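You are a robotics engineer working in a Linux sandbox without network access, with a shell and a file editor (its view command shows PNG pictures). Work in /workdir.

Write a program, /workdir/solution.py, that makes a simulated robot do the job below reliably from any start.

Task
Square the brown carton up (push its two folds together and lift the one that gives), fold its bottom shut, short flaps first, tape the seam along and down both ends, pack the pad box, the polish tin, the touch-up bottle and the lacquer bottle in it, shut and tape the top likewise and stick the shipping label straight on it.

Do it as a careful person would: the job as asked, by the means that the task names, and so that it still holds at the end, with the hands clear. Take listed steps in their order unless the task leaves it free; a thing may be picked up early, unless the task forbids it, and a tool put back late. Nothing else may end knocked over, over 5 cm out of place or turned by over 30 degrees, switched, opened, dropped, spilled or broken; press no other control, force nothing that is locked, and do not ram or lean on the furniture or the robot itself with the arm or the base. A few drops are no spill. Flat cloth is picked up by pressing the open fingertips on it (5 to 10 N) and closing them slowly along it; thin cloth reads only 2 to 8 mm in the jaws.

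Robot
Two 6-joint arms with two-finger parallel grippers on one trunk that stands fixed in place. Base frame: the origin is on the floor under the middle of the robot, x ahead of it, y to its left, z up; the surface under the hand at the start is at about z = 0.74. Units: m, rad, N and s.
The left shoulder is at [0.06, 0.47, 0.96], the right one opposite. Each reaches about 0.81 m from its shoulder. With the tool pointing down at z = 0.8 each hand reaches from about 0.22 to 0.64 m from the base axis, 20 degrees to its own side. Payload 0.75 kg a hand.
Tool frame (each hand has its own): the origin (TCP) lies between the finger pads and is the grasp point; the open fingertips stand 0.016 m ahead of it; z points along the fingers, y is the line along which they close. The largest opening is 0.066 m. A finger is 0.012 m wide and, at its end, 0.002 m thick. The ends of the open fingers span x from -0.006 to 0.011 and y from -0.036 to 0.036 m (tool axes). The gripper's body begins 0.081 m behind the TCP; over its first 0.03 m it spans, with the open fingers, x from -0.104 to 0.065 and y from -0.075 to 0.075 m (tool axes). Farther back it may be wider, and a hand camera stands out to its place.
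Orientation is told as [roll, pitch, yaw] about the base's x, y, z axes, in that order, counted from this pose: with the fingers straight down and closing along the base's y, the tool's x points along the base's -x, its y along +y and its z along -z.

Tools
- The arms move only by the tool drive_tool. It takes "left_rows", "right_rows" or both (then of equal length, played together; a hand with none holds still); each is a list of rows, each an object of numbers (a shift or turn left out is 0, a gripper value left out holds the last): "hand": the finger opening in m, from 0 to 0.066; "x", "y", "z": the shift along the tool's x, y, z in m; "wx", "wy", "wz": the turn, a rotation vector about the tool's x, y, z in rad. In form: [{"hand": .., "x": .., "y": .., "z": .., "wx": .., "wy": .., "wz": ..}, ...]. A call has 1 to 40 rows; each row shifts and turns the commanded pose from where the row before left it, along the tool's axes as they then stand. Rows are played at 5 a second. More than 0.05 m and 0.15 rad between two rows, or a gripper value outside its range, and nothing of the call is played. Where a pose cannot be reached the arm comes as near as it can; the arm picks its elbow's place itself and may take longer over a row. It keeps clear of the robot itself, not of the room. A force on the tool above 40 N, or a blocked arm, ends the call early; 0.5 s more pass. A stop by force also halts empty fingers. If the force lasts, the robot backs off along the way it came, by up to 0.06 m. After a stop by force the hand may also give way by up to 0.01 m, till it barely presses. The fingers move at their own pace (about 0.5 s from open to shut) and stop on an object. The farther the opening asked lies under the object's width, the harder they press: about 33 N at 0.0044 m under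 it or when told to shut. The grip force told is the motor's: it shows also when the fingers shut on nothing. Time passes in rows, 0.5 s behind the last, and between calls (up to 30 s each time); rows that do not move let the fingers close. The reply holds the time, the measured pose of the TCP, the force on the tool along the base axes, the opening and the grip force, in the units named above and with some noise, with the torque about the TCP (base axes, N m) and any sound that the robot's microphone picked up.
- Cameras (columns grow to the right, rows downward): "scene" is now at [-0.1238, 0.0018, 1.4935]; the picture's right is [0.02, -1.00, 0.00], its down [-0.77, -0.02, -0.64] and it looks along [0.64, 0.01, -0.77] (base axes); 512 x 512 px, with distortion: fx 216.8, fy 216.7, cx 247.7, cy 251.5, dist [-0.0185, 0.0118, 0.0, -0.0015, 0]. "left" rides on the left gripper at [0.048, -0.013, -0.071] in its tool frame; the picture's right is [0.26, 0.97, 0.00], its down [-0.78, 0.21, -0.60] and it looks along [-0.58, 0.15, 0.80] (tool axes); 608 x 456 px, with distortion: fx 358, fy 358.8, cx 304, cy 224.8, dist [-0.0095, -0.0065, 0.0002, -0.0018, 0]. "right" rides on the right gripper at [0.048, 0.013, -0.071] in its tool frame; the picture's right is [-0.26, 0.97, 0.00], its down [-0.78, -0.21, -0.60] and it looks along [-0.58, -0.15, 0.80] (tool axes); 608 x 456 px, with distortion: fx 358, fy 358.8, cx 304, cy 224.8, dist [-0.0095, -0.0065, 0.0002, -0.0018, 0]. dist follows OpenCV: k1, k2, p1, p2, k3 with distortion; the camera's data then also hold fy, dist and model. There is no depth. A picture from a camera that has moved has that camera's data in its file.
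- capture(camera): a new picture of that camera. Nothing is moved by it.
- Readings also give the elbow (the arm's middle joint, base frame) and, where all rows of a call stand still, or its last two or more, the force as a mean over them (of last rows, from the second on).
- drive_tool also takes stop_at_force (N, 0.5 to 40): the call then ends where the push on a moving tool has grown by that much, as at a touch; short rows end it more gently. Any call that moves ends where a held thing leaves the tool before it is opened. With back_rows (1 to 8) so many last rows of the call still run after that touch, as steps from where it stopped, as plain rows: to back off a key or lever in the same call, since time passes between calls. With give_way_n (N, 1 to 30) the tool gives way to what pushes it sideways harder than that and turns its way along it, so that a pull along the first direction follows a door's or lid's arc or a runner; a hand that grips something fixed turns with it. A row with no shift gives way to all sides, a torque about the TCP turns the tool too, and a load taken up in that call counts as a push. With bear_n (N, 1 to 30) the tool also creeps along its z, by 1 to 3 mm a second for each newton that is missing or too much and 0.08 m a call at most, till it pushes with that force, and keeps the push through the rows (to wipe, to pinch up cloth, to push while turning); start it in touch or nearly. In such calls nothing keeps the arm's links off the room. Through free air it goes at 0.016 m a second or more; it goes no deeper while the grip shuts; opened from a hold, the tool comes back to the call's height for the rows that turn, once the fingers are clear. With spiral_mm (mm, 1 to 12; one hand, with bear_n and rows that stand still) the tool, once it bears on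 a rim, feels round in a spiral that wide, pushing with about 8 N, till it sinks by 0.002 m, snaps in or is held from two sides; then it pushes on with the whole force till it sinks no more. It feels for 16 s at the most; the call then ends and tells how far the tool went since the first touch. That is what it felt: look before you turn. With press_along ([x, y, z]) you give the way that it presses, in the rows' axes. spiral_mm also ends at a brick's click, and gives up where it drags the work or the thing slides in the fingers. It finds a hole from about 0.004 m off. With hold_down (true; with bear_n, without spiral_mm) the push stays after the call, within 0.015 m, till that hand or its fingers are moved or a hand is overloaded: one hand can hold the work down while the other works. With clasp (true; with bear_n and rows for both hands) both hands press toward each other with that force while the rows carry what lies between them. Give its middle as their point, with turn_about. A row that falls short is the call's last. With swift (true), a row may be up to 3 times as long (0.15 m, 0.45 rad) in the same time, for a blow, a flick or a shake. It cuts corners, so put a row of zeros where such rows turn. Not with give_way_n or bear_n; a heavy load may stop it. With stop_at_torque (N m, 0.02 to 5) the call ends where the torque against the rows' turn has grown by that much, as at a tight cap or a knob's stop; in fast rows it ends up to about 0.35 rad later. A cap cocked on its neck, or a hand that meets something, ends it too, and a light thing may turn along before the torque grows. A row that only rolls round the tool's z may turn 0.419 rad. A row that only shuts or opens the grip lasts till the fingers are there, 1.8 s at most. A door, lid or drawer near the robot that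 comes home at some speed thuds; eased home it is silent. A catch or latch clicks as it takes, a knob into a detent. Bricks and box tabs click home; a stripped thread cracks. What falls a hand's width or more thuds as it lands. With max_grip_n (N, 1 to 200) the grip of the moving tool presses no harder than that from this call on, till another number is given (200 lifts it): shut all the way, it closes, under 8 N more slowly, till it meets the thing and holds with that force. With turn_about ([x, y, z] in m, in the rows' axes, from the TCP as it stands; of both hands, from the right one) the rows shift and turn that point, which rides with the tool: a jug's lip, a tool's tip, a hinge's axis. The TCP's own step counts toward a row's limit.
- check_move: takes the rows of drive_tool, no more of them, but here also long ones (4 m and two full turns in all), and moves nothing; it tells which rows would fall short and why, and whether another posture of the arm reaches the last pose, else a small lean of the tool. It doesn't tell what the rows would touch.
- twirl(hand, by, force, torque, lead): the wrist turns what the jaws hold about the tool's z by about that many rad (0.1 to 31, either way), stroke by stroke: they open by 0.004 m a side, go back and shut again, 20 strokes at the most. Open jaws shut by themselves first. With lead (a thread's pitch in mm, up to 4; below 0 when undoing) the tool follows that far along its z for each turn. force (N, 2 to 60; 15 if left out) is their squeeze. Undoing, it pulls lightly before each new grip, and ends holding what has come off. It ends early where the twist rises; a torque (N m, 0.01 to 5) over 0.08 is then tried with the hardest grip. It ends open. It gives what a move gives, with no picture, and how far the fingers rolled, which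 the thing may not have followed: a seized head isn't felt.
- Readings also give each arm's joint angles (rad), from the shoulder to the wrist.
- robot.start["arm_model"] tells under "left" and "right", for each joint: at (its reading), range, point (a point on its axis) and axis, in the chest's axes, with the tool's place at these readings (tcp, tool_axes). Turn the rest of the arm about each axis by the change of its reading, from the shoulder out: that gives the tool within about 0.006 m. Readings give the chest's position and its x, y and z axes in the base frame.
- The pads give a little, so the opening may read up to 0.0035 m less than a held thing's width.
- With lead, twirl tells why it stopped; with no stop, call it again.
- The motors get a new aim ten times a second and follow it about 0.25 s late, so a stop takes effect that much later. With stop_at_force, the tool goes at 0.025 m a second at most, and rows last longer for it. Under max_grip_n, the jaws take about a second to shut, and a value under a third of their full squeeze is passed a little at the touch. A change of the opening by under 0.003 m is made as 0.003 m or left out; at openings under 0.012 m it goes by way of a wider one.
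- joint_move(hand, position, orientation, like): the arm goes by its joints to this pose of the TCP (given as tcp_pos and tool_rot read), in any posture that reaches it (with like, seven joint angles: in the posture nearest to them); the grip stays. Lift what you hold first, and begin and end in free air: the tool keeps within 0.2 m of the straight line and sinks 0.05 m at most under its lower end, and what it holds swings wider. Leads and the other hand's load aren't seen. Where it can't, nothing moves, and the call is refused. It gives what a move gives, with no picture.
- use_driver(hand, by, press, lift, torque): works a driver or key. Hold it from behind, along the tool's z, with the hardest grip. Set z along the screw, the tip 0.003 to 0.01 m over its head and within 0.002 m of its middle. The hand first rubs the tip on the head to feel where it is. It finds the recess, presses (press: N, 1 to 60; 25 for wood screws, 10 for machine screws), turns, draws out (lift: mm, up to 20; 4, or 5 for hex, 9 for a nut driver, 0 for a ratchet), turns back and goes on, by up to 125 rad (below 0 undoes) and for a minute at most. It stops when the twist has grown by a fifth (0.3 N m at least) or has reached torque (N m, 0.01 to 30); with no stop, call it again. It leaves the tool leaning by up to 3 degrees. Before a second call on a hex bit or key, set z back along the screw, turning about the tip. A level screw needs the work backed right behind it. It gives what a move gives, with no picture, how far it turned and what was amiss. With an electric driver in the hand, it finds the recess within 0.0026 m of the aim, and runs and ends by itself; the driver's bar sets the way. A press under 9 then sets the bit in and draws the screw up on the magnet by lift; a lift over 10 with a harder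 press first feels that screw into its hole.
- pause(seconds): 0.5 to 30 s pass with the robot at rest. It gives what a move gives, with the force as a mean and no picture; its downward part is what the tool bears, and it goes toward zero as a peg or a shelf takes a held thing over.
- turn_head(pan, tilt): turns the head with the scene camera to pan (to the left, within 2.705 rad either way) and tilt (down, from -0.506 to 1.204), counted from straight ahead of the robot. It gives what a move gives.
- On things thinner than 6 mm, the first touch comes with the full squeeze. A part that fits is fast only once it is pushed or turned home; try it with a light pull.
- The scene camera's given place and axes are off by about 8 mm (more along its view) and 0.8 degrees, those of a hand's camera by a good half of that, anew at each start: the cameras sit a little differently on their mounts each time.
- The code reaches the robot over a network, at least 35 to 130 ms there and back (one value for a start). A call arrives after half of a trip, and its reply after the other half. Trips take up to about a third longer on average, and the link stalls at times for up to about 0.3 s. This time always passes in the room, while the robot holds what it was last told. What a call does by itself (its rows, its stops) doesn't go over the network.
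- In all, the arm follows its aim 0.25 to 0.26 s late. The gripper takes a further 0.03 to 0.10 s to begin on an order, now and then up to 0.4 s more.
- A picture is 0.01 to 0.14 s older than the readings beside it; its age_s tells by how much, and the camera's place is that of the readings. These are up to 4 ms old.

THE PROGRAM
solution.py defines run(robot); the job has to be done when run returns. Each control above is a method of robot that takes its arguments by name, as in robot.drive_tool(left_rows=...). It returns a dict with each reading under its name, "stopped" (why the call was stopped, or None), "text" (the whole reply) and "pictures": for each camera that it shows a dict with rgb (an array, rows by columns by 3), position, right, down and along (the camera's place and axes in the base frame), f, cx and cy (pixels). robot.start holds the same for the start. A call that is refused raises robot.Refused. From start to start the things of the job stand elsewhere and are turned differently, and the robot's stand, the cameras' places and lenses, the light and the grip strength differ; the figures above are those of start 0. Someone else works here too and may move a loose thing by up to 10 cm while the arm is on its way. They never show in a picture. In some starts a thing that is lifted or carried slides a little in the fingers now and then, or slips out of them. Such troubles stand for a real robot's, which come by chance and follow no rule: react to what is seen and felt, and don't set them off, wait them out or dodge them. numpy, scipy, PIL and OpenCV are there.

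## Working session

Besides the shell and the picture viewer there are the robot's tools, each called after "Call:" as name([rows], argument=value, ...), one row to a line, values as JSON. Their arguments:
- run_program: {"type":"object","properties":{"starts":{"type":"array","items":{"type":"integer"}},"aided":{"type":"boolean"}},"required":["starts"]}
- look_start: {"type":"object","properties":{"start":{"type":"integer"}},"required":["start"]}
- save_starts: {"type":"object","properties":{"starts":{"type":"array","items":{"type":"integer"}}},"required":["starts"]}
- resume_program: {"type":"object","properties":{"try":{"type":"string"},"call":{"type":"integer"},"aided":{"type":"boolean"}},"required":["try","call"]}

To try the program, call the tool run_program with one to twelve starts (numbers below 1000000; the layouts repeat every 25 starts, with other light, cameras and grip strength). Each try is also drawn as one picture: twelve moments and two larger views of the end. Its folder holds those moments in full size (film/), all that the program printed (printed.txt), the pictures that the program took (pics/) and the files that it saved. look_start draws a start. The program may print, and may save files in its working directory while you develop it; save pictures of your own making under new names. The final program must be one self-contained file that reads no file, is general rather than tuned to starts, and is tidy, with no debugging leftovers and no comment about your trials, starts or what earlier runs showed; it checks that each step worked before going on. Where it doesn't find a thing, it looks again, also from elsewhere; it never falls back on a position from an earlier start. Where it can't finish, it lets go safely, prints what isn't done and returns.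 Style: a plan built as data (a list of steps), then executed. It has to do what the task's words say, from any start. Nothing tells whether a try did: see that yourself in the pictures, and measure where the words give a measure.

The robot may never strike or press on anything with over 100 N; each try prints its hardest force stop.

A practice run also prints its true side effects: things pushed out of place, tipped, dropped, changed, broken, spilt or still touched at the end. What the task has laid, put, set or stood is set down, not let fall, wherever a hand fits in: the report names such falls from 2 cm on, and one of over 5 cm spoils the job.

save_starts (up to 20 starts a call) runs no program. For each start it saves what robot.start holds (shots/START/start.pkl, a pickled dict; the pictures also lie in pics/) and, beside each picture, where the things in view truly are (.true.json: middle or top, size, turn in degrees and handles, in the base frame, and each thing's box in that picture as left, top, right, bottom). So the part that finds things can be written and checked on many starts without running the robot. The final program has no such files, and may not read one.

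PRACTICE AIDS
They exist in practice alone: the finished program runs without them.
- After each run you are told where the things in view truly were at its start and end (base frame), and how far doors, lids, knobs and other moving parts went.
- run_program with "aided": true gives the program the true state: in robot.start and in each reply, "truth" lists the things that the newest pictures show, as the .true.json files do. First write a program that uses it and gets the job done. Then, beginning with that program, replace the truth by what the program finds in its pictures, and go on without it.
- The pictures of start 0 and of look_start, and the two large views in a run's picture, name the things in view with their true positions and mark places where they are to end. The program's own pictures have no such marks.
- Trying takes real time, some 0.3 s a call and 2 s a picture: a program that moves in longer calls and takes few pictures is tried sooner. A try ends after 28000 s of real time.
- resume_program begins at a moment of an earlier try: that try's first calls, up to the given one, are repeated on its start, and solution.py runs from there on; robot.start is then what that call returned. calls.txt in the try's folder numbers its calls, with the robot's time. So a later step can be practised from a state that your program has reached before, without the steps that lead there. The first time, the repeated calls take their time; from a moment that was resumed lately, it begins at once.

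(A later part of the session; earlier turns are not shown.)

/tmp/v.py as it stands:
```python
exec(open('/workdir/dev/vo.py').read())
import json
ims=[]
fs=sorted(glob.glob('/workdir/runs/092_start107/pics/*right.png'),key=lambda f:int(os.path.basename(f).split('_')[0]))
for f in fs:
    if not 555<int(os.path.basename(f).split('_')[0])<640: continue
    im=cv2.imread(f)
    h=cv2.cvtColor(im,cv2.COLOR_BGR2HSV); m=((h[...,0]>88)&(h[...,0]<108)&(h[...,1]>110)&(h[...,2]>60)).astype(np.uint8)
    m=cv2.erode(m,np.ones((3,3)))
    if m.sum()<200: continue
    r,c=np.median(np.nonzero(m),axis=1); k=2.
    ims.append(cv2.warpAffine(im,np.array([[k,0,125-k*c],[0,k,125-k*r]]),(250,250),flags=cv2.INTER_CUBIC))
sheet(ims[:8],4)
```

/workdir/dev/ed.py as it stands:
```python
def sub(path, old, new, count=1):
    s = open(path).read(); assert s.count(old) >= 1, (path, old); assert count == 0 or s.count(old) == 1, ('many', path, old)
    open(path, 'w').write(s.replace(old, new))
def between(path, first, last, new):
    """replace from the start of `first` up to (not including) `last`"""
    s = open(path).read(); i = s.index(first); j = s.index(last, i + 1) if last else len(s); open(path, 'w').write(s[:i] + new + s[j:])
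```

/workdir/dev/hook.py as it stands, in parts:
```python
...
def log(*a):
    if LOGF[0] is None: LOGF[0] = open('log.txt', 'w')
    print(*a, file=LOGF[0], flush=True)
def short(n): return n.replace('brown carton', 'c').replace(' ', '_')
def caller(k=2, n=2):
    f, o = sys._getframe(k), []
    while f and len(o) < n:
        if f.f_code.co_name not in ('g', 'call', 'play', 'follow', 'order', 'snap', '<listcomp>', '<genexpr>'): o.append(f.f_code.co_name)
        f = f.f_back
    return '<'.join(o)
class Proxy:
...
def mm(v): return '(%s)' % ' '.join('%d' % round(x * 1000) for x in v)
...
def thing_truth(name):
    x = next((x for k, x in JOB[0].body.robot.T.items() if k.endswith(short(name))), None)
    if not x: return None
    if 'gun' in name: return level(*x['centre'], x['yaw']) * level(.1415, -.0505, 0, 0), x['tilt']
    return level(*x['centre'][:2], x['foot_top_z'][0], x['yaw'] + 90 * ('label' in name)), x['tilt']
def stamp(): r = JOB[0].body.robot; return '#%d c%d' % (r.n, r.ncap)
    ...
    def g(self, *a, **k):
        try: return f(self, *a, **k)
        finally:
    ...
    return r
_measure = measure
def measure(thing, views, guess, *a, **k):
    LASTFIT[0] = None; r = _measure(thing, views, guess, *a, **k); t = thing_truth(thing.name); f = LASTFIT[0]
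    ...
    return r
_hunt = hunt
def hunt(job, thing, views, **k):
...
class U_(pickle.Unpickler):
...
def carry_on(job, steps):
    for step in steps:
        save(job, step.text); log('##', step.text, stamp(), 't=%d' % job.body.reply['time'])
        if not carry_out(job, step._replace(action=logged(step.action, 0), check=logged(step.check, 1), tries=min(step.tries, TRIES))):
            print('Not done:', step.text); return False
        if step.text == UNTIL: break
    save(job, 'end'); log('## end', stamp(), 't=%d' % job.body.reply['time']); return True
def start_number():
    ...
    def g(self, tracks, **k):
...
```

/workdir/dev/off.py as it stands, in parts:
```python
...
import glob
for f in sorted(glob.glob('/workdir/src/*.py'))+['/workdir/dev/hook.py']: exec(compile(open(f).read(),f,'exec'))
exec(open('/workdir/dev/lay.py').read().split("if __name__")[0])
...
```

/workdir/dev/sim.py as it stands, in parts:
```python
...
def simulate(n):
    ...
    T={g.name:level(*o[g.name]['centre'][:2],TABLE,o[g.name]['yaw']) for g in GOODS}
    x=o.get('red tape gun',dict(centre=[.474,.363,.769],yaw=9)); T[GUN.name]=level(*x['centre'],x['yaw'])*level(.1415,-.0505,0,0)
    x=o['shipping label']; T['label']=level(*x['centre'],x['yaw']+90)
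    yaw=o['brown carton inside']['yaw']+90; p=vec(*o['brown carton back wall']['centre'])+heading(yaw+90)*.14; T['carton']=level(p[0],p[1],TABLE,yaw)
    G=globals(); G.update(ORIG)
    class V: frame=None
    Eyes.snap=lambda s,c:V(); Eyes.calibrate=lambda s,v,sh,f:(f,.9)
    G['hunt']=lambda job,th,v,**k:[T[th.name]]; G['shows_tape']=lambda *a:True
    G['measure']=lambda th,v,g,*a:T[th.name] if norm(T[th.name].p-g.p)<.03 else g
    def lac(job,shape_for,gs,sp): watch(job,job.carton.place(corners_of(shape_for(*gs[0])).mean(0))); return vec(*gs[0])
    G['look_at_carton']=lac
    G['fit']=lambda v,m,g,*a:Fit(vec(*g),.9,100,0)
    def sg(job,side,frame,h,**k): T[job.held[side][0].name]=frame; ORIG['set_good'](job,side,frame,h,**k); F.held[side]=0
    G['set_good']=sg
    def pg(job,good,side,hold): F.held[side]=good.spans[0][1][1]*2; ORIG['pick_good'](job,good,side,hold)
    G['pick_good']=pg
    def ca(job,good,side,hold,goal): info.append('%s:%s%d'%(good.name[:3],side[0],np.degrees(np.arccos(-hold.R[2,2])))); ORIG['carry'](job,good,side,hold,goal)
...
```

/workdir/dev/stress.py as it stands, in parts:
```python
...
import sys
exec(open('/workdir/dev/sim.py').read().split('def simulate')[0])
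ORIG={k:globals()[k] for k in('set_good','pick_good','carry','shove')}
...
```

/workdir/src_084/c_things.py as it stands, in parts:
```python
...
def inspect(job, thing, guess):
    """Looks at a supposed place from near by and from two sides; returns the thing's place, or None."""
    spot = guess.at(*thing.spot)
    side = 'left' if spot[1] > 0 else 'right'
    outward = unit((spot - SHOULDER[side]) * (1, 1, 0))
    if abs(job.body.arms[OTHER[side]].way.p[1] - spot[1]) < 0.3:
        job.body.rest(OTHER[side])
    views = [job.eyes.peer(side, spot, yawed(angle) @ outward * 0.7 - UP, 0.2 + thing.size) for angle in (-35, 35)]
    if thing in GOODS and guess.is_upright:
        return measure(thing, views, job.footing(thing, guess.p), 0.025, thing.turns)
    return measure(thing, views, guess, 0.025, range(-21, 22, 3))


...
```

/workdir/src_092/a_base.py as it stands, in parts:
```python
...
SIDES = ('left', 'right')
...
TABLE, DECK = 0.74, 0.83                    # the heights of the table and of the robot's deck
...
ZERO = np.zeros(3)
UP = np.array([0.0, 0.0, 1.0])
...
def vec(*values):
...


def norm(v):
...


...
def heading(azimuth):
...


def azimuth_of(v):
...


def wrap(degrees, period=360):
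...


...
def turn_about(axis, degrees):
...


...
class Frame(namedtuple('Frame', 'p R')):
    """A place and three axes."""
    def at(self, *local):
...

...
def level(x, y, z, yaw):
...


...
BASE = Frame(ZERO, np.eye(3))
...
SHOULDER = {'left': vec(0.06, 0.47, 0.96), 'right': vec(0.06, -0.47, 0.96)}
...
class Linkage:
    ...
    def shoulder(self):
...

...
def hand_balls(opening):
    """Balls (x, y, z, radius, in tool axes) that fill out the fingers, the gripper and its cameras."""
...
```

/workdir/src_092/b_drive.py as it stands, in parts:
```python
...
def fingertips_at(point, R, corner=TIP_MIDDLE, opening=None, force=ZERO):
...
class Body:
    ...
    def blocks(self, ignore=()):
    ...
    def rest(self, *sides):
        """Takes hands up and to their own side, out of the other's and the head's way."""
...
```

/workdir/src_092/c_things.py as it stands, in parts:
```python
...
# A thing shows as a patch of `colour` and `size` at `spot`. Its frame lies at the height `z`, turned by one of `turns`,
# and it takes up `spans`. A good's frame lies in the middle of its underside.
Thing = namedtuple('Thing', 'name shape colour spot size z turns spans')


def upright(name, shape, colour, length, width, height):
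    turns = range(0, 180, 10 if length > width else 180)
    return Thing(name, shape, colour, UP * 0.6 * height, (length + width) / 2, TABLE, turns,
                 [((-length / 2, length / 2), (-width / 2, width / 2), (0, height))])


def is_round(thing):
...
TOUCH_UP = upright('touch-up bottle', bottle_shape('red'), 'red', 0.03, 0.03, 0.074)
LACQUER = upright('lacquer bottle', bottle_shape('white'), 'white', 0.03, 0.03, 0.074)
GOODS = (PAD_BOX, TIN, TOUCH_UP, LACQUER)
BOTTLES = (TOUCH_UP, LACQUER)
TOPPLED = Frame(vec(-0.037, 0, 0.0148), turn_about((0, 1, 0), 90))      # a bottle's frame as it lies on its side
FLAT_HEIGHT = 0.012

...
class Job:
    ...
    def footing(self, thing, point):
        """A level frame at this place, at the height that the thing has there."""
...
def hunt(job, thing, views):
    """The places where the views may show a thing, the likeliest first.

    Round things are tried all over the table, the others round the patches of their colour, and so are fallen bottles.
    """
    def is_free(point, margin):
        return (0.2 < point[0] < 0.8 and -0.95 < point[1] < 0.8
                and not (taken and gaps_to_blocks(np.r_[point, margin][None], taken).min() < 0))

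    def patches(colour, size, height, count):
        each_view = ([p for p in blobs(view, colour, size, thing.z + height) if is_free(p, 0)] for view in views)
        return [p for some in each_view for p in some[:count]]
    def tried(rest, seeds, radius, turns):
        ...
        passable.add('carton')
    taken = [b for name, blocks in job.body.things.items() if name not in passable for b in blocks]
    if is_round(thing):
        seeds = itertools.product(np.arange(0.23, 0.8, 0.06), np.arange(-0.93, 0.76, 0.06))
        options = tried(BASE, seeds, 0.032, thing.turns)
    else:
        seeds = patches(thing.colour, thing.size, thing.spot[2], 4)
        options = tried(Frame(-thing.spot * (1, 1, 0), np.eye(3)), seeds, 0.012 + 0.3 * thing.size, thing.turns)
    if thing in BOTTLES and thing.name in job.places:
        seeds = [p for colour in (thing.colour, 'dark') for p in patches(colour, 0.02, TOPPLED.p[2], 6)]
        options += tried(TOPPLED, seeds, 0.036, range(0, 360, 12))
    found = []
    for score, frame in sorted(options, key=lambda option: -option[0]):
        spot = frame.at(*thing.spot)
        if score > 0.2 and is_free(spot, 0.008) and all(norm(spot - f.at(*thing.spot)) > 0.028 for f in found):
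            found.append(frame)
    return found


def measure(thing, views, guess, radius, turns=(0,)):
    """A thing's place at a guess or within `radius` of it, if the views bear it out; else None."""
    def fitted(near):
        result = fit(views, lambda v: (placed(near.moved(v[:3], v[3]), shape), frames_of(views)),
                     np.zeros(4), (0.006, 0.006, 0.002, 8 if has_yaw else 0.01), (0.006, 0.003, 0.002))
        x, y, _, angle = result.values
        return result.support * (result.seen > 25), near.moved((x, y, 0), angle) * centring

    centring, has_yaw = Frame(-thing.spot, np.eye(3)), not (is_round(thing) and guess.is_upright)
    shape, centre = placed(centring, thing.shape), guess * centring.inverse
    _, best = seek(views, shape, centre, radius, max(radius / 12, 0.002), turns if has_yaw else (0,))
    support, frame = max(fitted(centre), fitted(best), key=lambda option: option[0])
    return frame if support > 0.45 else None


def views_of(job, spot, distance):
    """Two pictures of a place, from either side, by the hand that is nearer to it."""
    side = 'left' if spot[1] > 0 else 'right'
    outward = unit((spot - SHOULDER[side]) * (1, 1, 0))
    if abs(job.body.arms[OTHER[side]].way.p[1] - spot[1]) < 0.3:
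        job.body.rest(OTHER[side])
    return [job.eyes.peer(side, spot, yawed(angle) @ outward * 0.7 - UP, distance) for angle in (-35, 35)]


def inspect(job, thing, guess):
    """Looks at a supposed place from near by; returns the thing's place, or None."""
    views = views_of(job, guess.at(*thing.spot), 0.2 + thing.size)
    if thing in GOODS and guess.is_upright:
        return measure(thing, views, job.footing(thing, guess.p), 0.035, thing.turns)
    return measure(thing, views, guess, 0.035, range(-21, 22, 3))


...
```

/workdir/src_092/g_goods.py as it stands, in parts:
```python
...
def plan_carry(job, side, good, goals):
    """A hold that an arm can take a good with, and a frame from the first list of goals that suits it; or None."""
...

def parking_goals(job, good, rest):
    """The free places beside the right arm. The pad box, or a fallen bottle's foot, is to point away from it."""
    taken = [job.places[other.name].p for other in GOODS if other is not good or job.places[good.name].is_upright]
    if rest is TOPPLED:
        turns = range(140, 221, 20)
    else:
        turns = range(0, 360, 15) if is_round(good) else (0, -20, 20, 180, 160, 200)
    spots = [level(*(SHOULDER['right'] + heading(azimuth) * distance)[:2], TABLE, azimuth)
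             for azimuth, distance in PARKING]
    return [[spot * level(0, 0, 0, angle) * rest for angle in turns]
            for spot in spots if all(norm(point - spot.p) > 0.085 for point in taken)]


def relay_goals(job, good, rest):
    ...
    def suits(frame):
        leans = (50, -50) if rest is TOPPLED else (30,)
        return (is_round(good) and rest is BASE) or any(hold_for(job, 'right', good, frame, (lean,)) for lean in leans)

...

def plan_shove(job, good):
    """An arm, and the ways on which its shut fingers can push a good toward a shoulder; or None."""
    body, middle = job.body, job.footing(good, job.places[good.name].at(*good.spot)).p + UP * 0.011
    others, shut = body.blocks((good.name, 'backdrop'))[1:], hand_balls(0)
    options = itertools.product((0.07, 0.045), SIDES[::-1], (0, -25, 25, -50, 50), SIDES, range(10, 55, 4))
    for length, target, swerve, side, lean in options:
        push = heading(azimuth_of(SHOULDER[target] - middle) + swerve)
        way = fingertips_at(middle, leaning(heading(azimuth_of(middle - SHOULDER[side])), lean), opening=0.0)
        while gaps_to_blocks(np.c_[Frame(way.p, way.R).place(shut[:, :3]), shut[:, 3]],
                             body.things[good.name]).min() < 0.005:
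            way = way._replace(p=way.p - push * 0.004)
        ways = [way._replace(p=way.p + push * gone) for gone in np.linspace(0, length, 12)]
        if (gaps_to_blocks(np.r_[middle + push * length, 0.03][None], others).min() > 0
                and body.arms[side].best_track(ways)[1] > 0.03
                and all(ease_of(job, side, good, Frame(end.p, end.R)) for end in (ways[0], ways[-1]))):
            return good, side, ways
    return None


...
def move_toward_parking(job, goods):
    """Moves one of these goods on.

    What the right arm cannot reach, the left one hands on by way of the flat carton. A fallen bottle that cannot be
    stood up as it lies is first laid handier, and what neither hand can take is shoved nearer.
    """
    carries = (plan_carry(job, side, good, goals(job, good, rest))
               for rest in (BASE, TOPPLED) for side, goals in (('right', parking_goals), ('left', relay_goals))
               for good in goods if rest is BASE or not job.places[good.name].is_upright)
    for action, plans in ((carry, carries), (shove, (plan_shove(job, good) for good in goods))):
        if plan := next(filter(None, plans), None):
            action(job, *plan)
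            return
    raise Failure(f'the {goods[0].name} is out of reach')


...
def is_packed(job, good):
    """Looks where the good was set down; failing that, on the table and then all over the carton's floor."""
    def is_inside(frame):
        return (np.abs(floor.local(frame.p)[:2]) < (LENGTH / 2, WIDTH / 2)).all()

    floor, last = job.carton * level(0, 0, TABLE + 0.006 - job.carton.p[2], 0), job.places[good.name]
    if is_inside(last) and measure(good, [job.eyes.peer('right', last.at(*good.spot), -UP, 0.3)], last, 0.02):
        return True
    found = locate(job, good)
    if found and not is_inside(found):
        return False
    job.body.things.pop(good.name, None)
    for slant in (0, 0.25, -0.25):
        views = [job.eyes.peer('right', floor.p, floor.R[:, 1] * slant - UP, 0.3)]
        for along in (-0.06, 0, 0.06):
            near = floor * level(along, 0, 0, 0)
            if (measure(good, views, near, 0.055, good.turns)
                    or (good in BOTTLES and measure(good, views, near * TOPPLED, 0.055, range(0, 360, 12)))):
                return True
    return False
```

View /tmp/m.png

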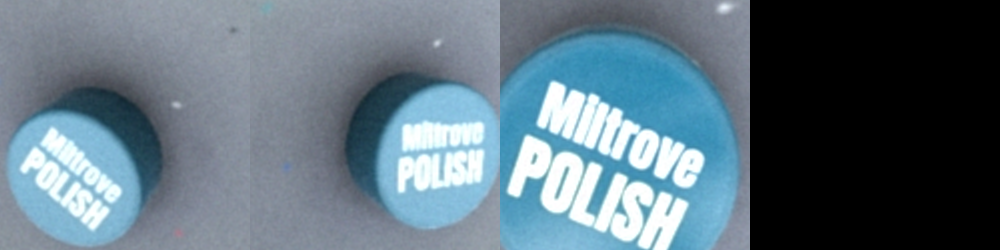

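```bash
cd /workdir && export OMP_NUM_THREADS=1 OPENBLAS_NUM_THREADS=1; sed -i 's/555<int(os.path.basename(f).split(._.)\[0\])<640/640<int(os.path.basename(f).split("_")[0])<1000/; s/m.sum()<200/m.sum()<500/; s/sheet(ims\[:8\],4)/sheet(ims[:10],5)/' /tmp/v.py; python3 /tmp/v.py
```

```text
(no output)
```

View /tmp/m.png

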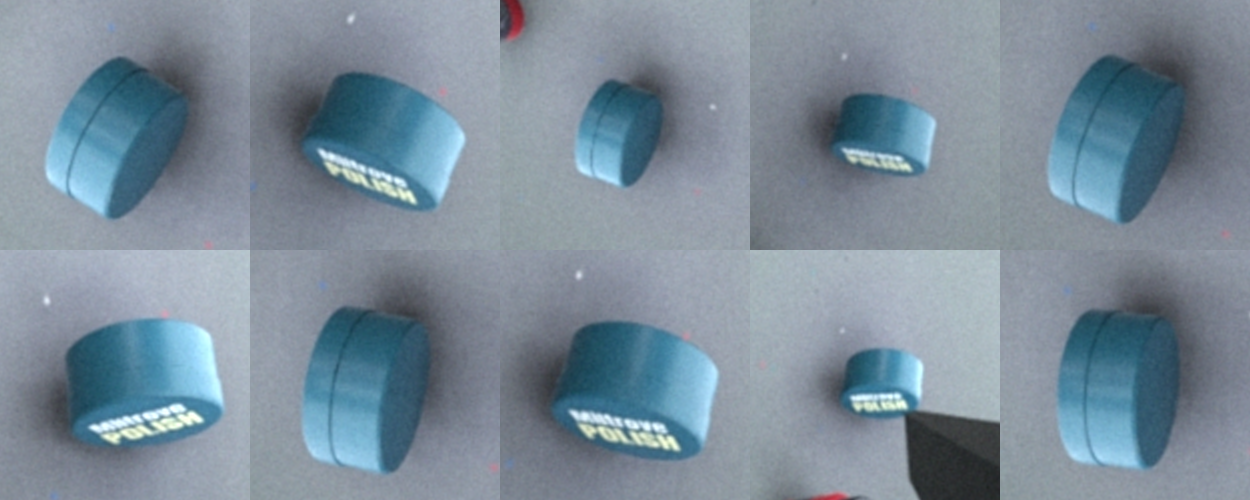

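```bash
cd /workdir && export OMP_NUM_THREADS=1 OPENBLAS_NUM_THREADS=1; cat > /tmp/e.py <<'EOF'
exec(open('dev/ed.py').read())
T, G = 'src/c_things.py', 'src/g_goods.py'
sub(T, """# and it takes up `spans`. A good's frame lies in the middle of its underside.
Thing = namedtuple('Thing', 'name shape colour spot size z turns spans')
""", """# and it takes up `spans`. A good's frame lies in the middle of its underside, and `fallen` tells how it may lie over.
Thing = namedtuple('Thing', 'name shape colour spot size z turns spans fallen', defaults=((),))
""")
sub(T, """    turns = range(0, 180, 10 if length > width else 180)
    return Thing(name, shape, colour, UP * 0.6 * height, (length + width) / 2, TABLE, turns,
                 [((-length / 2, length / 2), (-width / 2, width / 2), (0, height))])
""", """    turns, fallen = (0,), [Frame(vec(-height / 2, 0, length / 2), turn_about((0, 1, 0), 90))]
    if length > width:
        turns = range(0, 180, 10)
        fallen.append(Frame(vec(0, height / 2, width / 2), turn_about((1, 0, 0), 90)))
    return Thing(name, shape, colour, UP * 0.6 * height, (length + width) / 2, TABLE, turns,
                 [((-length / 2, length / 2), (-width / 2, width / 2), (0, height))], fallen)
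""")
between(T, "BOTTLES = (TOUCH_UP, LACQUER)", "FLAT_HEIGHT = 0.012", "ALL_ROUND = range(0, 360, 12)\n")
sub(T, "the others round the patches of their colour, and so are fallen bottles.", "the others round the patches of their colour, and so are fallen goods.")
between(T, "    if thing in BOTTLES and thing.name in job.places:", "    found = []", """    for rest in thing.fallen if thing.name in job.places else ():
        colours = dict.fromkeys(part.colour for part in thing.shape)
        seeds = [p for colour in colours for p in patches(colour, 0.7 * thing.size, rest.p[2], 3 * len(colours))]
        options += tried(rest, seeds, 0.036, ALL_ROUND)
""")
between(T, "def measure(thing, views, guess, radius, turns=(0,)):", "    def fitted(near):", '''def sighting(thing, views, guess, radius, turns):
    """How well the views bear a thing out at a guess or within `radius` of it, and its place there."""
''')
between(T, "    support, frame = max(fitted(centre), fitted(best), key=lambda option: option[0])", "def views_of(", '''    return max(fitted(centre), fitted(best), key=lambda option: option[0])


def surest(*sightings):
    support, frame = max(sightings, key=lambda option: option[0])
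    return frame if support > 0.45 else None


def measure(thing, views, guess, radius, turns=(0,)):
    """A thing's place near a guess, if the views bear it out; else None."""
    return surest(sighting(thing, views, guess, radius, turns))


def measure_good(good, views, footing, radius):
    """A good's place near this footing, whether it stands or has fallen over; or None."""
    standing = sighting(good, views, footing, radius, good.turns)
    rests = good.fallen if standing[0] < 0.8 else ()
    return surest(standing, *(sighting(good, views, footing * rest, radius, ALL_ROUND) for rest in rests))


''')
sub(T, """    views = views_of(job, guess.at(*thing.spot), 0.2 + thing.size)
    if thing in GOODS and guess.is_upright:
        return measure(thing, views, job.footing(thing, guess.p), 0.035, thing.turns)
""", """    spot = guess.at(*thing.spot)
    views = views_of(job, spot, 0.2 + thing.size)
    if thing in GOODS:
        return measure_good(thing, views, job.footing(thing, spot), 0.035)
""")
between(G, "def parking_goals(job, good, rest):", "    spots = [level(*(SHOULDER", '''def parking_goals(job, good, rest):
    """The free places beside the right arm. The pad box, or a fallen good's foot, is to point away from it."""
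    taken = [job.places[other.name].p for other in GOODS if other is not good or job.places[good.name].is_upright]
    if rest.is_upright:
        turns = range(0, 360, 15) if is_round(good) else (0, -20, 20, 180, 160, 200)
    else:
        turns = range(140, 221, 20)
''')
sub(G, "leans = (50, -50) if rest is TOPPLED else (30,)", "leans = (30,) if rest is BASE else (50, -50)")
sub(G, "    if rest.is_upright:\n        turns = range(0, 360, 15)", "    if rest is BASE:\n        turns = range(0, 360, 15)")
between(G, "def plan_shove(job, good):", "        way = fingertips_at(middle", '''def shoves(job, good):
    """Where, which way and how far to push a good: over, if it stands on its long side; else toward a shoulder."""
    frame = job.places[good.name]
    foot = job.footing(good, frame.at(*good.spot)).p
    if abs(frame.R[2, 1]) > 0.9:
        for way in (1, -1):
            yield foot + UP * 0.034, way * frame.R[:, 2], 0.035
    for length, side, swerve in itertools.product((0.07, 0.045), SIDES[::-1], (0, -25, 25, -50, 50)):
        yield foot + UP * 0.011, heading(azimuth_of(SHOULDER[side] - foot) + swerve), length


def plan_shove(job, good):
    """An arm, and the ways on which its shut fingers can push a good; or None."""
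    body = job.body
    others, shut = body.blocks((good.name, 'backdrop'))[1:], hand_balls(0)
    for (middle, push, length), side, lean in itertools.product(shoves(job, good), SIDES, range(10, 55, 4)):
''')
sub(G, "A fallen bottle that cannot be\n    stood up", "A fallen good that cannot be\n    stood up")
between(G, "    carries = (plan_carry(job, side, good, goals(job, good, rest))", "    for action, plans in", '''    standing = [(good, BASE) for good in goods]
    lying = [(good, good.fallen[0]) for good in goods if not job.places[good.name].is_upright]
    carries = (plan_carry(job, side, good, goals(job, good, rest)) for wishes in (standing, lying)
               for side, goals in (('right', parking_goals), ('left', relay_goals)) for good, rest in wishes)
''')
between(G, "        for along in (-0.06, 0, 0.06):", "    return False\n\n", '''        if any(measure_good(good, views, floor * level(along, 0, 0, 0), 0.055) for along in (-0.06, 0, 0.06)):
            return True
''') if False else None
sub(G, """        for along in (-0.06, 0, 0.06):
            near = floor * level(along, 0, 0, 0)
            if (measure(good, views, near, 0.055, good.turns)
                    or (good in BOTTLES and measure(good, views, near * TOPPLED, 0.055, range(0, 360, 12)))):
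                return True
""", """        if any(measure_good(good, views, floor * level(along, 0, 0, 0), 0.055) for along in (-0.06, 0, 0.06)):
            return True
""")
# dev tools
between('dev/hook.py', "_measure = measure\n", "_hunt = hunt", '''_sighting = sighting
def sighting(thing, views, guess, *a, **k):
    LASTFIT[0] = None; s, r = _sighting(thing, views, guess, *a, **k); t = thing_truth(thing.name); f = LASTFIT[0]
    mid = UP * thing.spans[0][2][1] / 2 if thing in GOODS else ZERO; x = next((x for k, x in JOB[0].body.robot.T.items() if k.endswith(short(thing.name))), None)
    log('   meas', stamp(), caller(3, 2), thing.name, 'pose%d' % np.abs(guess.R[2, ::-1]).argmax(), 'sup %.2f seen %d' % (f.support, f.seen), '%s y%d' % (mm(r.p), r.yaw), t and ('err %s y%.1f' % (mm(r.at(*mid) - x['centre'] if thing in GOODS else r.p - t[0].p), 0 if is_round(thing) else wrap(r.yaw - t[0].yaw, 180))), t and 'tilt %d' % t[1])
    return s, r
''')
sub('dev/sim.py', "G['measure']=lambda th,v,g,*a:T[th.name] if norm(T[th.name].p-g.p)<.03 else g", "G['sighting']=lambda th,v,g,*a:(.9,T[th.name] if norm(T[th.name].p-g.p)<.03 else g)")
EOF
python3 /tmp/e.py; grep -n "TOPPLED\|BOTTLES" src/*.py dev/hook.py dev/sim.py dev/stress.py | cut -c1-200; python3 dev/lint.py; python3 dev/sim.py 3 8 | cut -c1-200; grep -h "meas.*inspect" runs/089_start*/log.txt | grep -v "gun\|label" | awk '{for(i=1;i<=NF;i++) if($i=="sup") print substr($(i+1),1,3)}' | sort | uniq -c; cat dev/stress.py | head -50
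```

```text
dev/stress.py:28:            if topple: f=f.moved(ZERO,rnd.uniform(0,360))*TOPPLED
dev/stress.py:38:        if mode=='top': upset(BOTTLES[seed//25%2],1)
unused [] [] set()
twice set()
long [] trailing [] lines 2606
 3 t=1510 cpu=16 pol:r29 tou:l19 tou:r19 pad:l12 pad:r29 lac:l39 lac:r19 pinch25/0  | 2set_goods_/l/label=2
 8 t=1429 cpu=16 pad:r39 tou:r9 pol:r29 lac:l48 lac:r9 pinch25/0  | 
      2 0.0
      1 0.1
      7 0.6
     47 0.7
     11 0.8
     37 0.9
      5 1.0
# offline stress test of goods handling: moved / toppled goods. usage: stress.py MODE n0 n1
import sys
exec(open('/workdir/dev/sim.py').read().split('def simulate')[0])
ORIG={k:globals()[k] for k in('set_good','pick_good','carry','shove')}
def trial(arg):
    mode,seed=arg; n=seed%25; rnd=np.random.default_rng(seed)
    o=lay(n); F=Fake(startof(n)); job=Job(F); b=job.body; info=[]; G=globals(); G.update(ORIG)
    off=vec(*rnd.normal(0,.004,2),0); E=np.load('/workdir/dev/errs.npy')
    for a in b.arms.values(): a.errors=np.r_[E[rnd.integers(len(E))][:6],off+rnd.normal(0,1,3)*(.003,.003,.001)]
    T={g.name:level(*o[g.name]['centre'][:2],TABLE,o[g.name]['yaw']).moved(off) for g in GOODS}
    x=o.get('red tape gun',dict(centre=[.474,.363,.769],yaw=9)); T[GUN.name]=level(*x['centre'],x['yaw'])*level(.1415,-.0505,0,0)
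    x=o['shipping label']; T['label']=level(*x['centre'],x['yaw']+90)
    yaw=o['brown carton inside']['yaw']+90; p=vec(*o['brown carton back wall']['centre'])+heading(yaw+90)*.14; job.carton=level(p[0],p[1],TABLE,yaw); job.shape=FLAT.shape; note_lying(job)
    class V: frame=None
    Eyes.snap=lambda s,c:V()
    G['measure']=lambda th,v,g,*a:T[th.name]; G['inspect']=lambda job,th,g:T[th.name]; G['look']=lambda job:0; G['fit']=lambda v,m,g,*a:Fit(vec(*g),.9,100,0)
    def sg(job,side,frame,h,**k): T[job.held[side][0].name]=frame; ORIG['set_good'](job,side,frame,h,**k); F.held[side]=0
    def pg(job,good,side,hold): F.held[side]=good.spans[0][1][1]*2; ORIG['pick_good'](job,good,side,hold)
    def ca(job,good,side,hold,goal): info.append('%s:%s%d%s'%(good.name[:3],side[0],np.degrees(np.arccos(hold.R[2,2]*-1)),'' if goal.is_upright else 'L')); ORIG['carry'](job,good,side,hold,goal)
    def sh(job,good,side,ways):
        info.append('SHOVE%s%d'%(side[0],azimuth_of(ways[-1].p-ways[0].p))); c=G['confirm']; G['confirm']=lambda *a:0; T[good.name]=T[good.name].moved(ways[-2].p-ways[0].p); ORIG['shove'](job,good,side,ways); G['confirm']=c
    G.update(set_good=sg,pick_good=pg,carry=ca,shove=sh)
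    for th in (GUN,LABEL,*GOODS): job.note(th,T[th.name])
    job.note_backdrop(max([T['label'].p[0]+.12]+[T[g.name].p[0]+.045 for g in GOODS]))
    def upset(g,topple):
        for _ in range(300):
            f=T[g.name].moved(heading(rnd.uniform(0,360))*(rnd.uniform(0.03,.06) if topple else rnd.uniform(.06,.1)))
            if topple: f=f.moved(ZERO,rnd.uniform(0,360))*TOPPLED
            c=f.at(0,0,g.spans[0][2][1]/2)
            if gaps_to_blocks(np.r_[c,.04][None],b.blocks([g.name])[1:]).min()>0.003 and c[0]>.22: break
        else: return
        T[g.name]=f; job.note(g,f); info.append('[%s %.2f %.2f y%d l%.2f r%.2f]'%(g.name[:3],*c[:2],azimuth_of(f.R[:,2 if topple else 0]),*(norm((c-SHOULDER[s])[:2]) for s in SIDES)))
    t0=time.time()
    try:
        b.rest(*SIDES)
        if mode=='pad': upset(PAD_BOX,0)
        if mode=='tin': upset(TIN,0)
        if mode=='top': upset(BOTTLES[seed//25%2],1)
        set_goods_aside(job); require(are_goods_aside(job),'not aside')
        if mode in('plain','ppad','ptop'):
            b.rest(*SIDES); job.stands=True; job.opened=90; job.lower=90; job.flaps=vec(0,-45,0,-45); f=place_at(job,TOP_SITE); job.carton=level(*f.p[:2],TABLE+HEIGHT+.0015,f.yaw); note_standing(job); job.shape=carton_shape(90)
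            k=rnd.integers(2)+(2 if mode=='ptop' else 0)
            for i,st in enumerate([s for s in PLAN if s.text.startswith('pack')]):
                if i==k and mode!='plain': upset(GOODS[i],mode=='ptop')
                info.append('P'); st.action(job)
        res=''
    except Failure as f: res='FAIL %s @%s'%(f,'>'.join('%s:%d'%(x.name,x.lineno) for x in traceback.extract_tb(sys.exc_info()[2])[1:-1]))
    return '%3d cpu=%d %s %s'%(seed,time.time()-t0,' '.join(info),res)
if __name__=='__main__':
    from multiprocessing import Pool
```

```bash
cd /workdir && ls && ls src dev && cat dev/exp.py
```

```text
__pycache__
build.sh
dev
mk.sh
pics
runs
shots
solution.py
src
src_068
src_077
src_078
src_081
src_084
src_085
src_086
src_087
src_089
src_092
start0
dev:
base0.py
box.py
cal.py
cal2.py
col.py
crop.py
dry.py
ed.py
errs.npy
evalgoods.py
evalhunt.py
exp.py
gunpath.py
hook.py
hook_old.py
kin.py
lag.py
lay.py
leaf.pkl
lid.py
lint.py
margins.py
mont.py
mot0.py
mot1.py
off.py
perview.py
pv_71_7.pkl
pv_75_0.pkl
pv_75_10.pkl
pv_75_18.pkl
pv_75_22.pkl
pv_75_3.pkl
pv_76_10.pkl
pv_77_10.pkl
pv_77_18.pkl
pv_77_7.pkl
rips.py
rollerr.py
sc.py
sim.py
sq.py
stress.py
sum.sh
tp.py
vis0.py
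vo.py
why.py

src:
a_base.py
b_drive.py
c_see.py
c_things.py
d_flat.py
e_box.py
f_tape.py
g_goods.py
h_label.py
i_plan.py
TRIES = 5
RESUME = (89, 55, 742)
```

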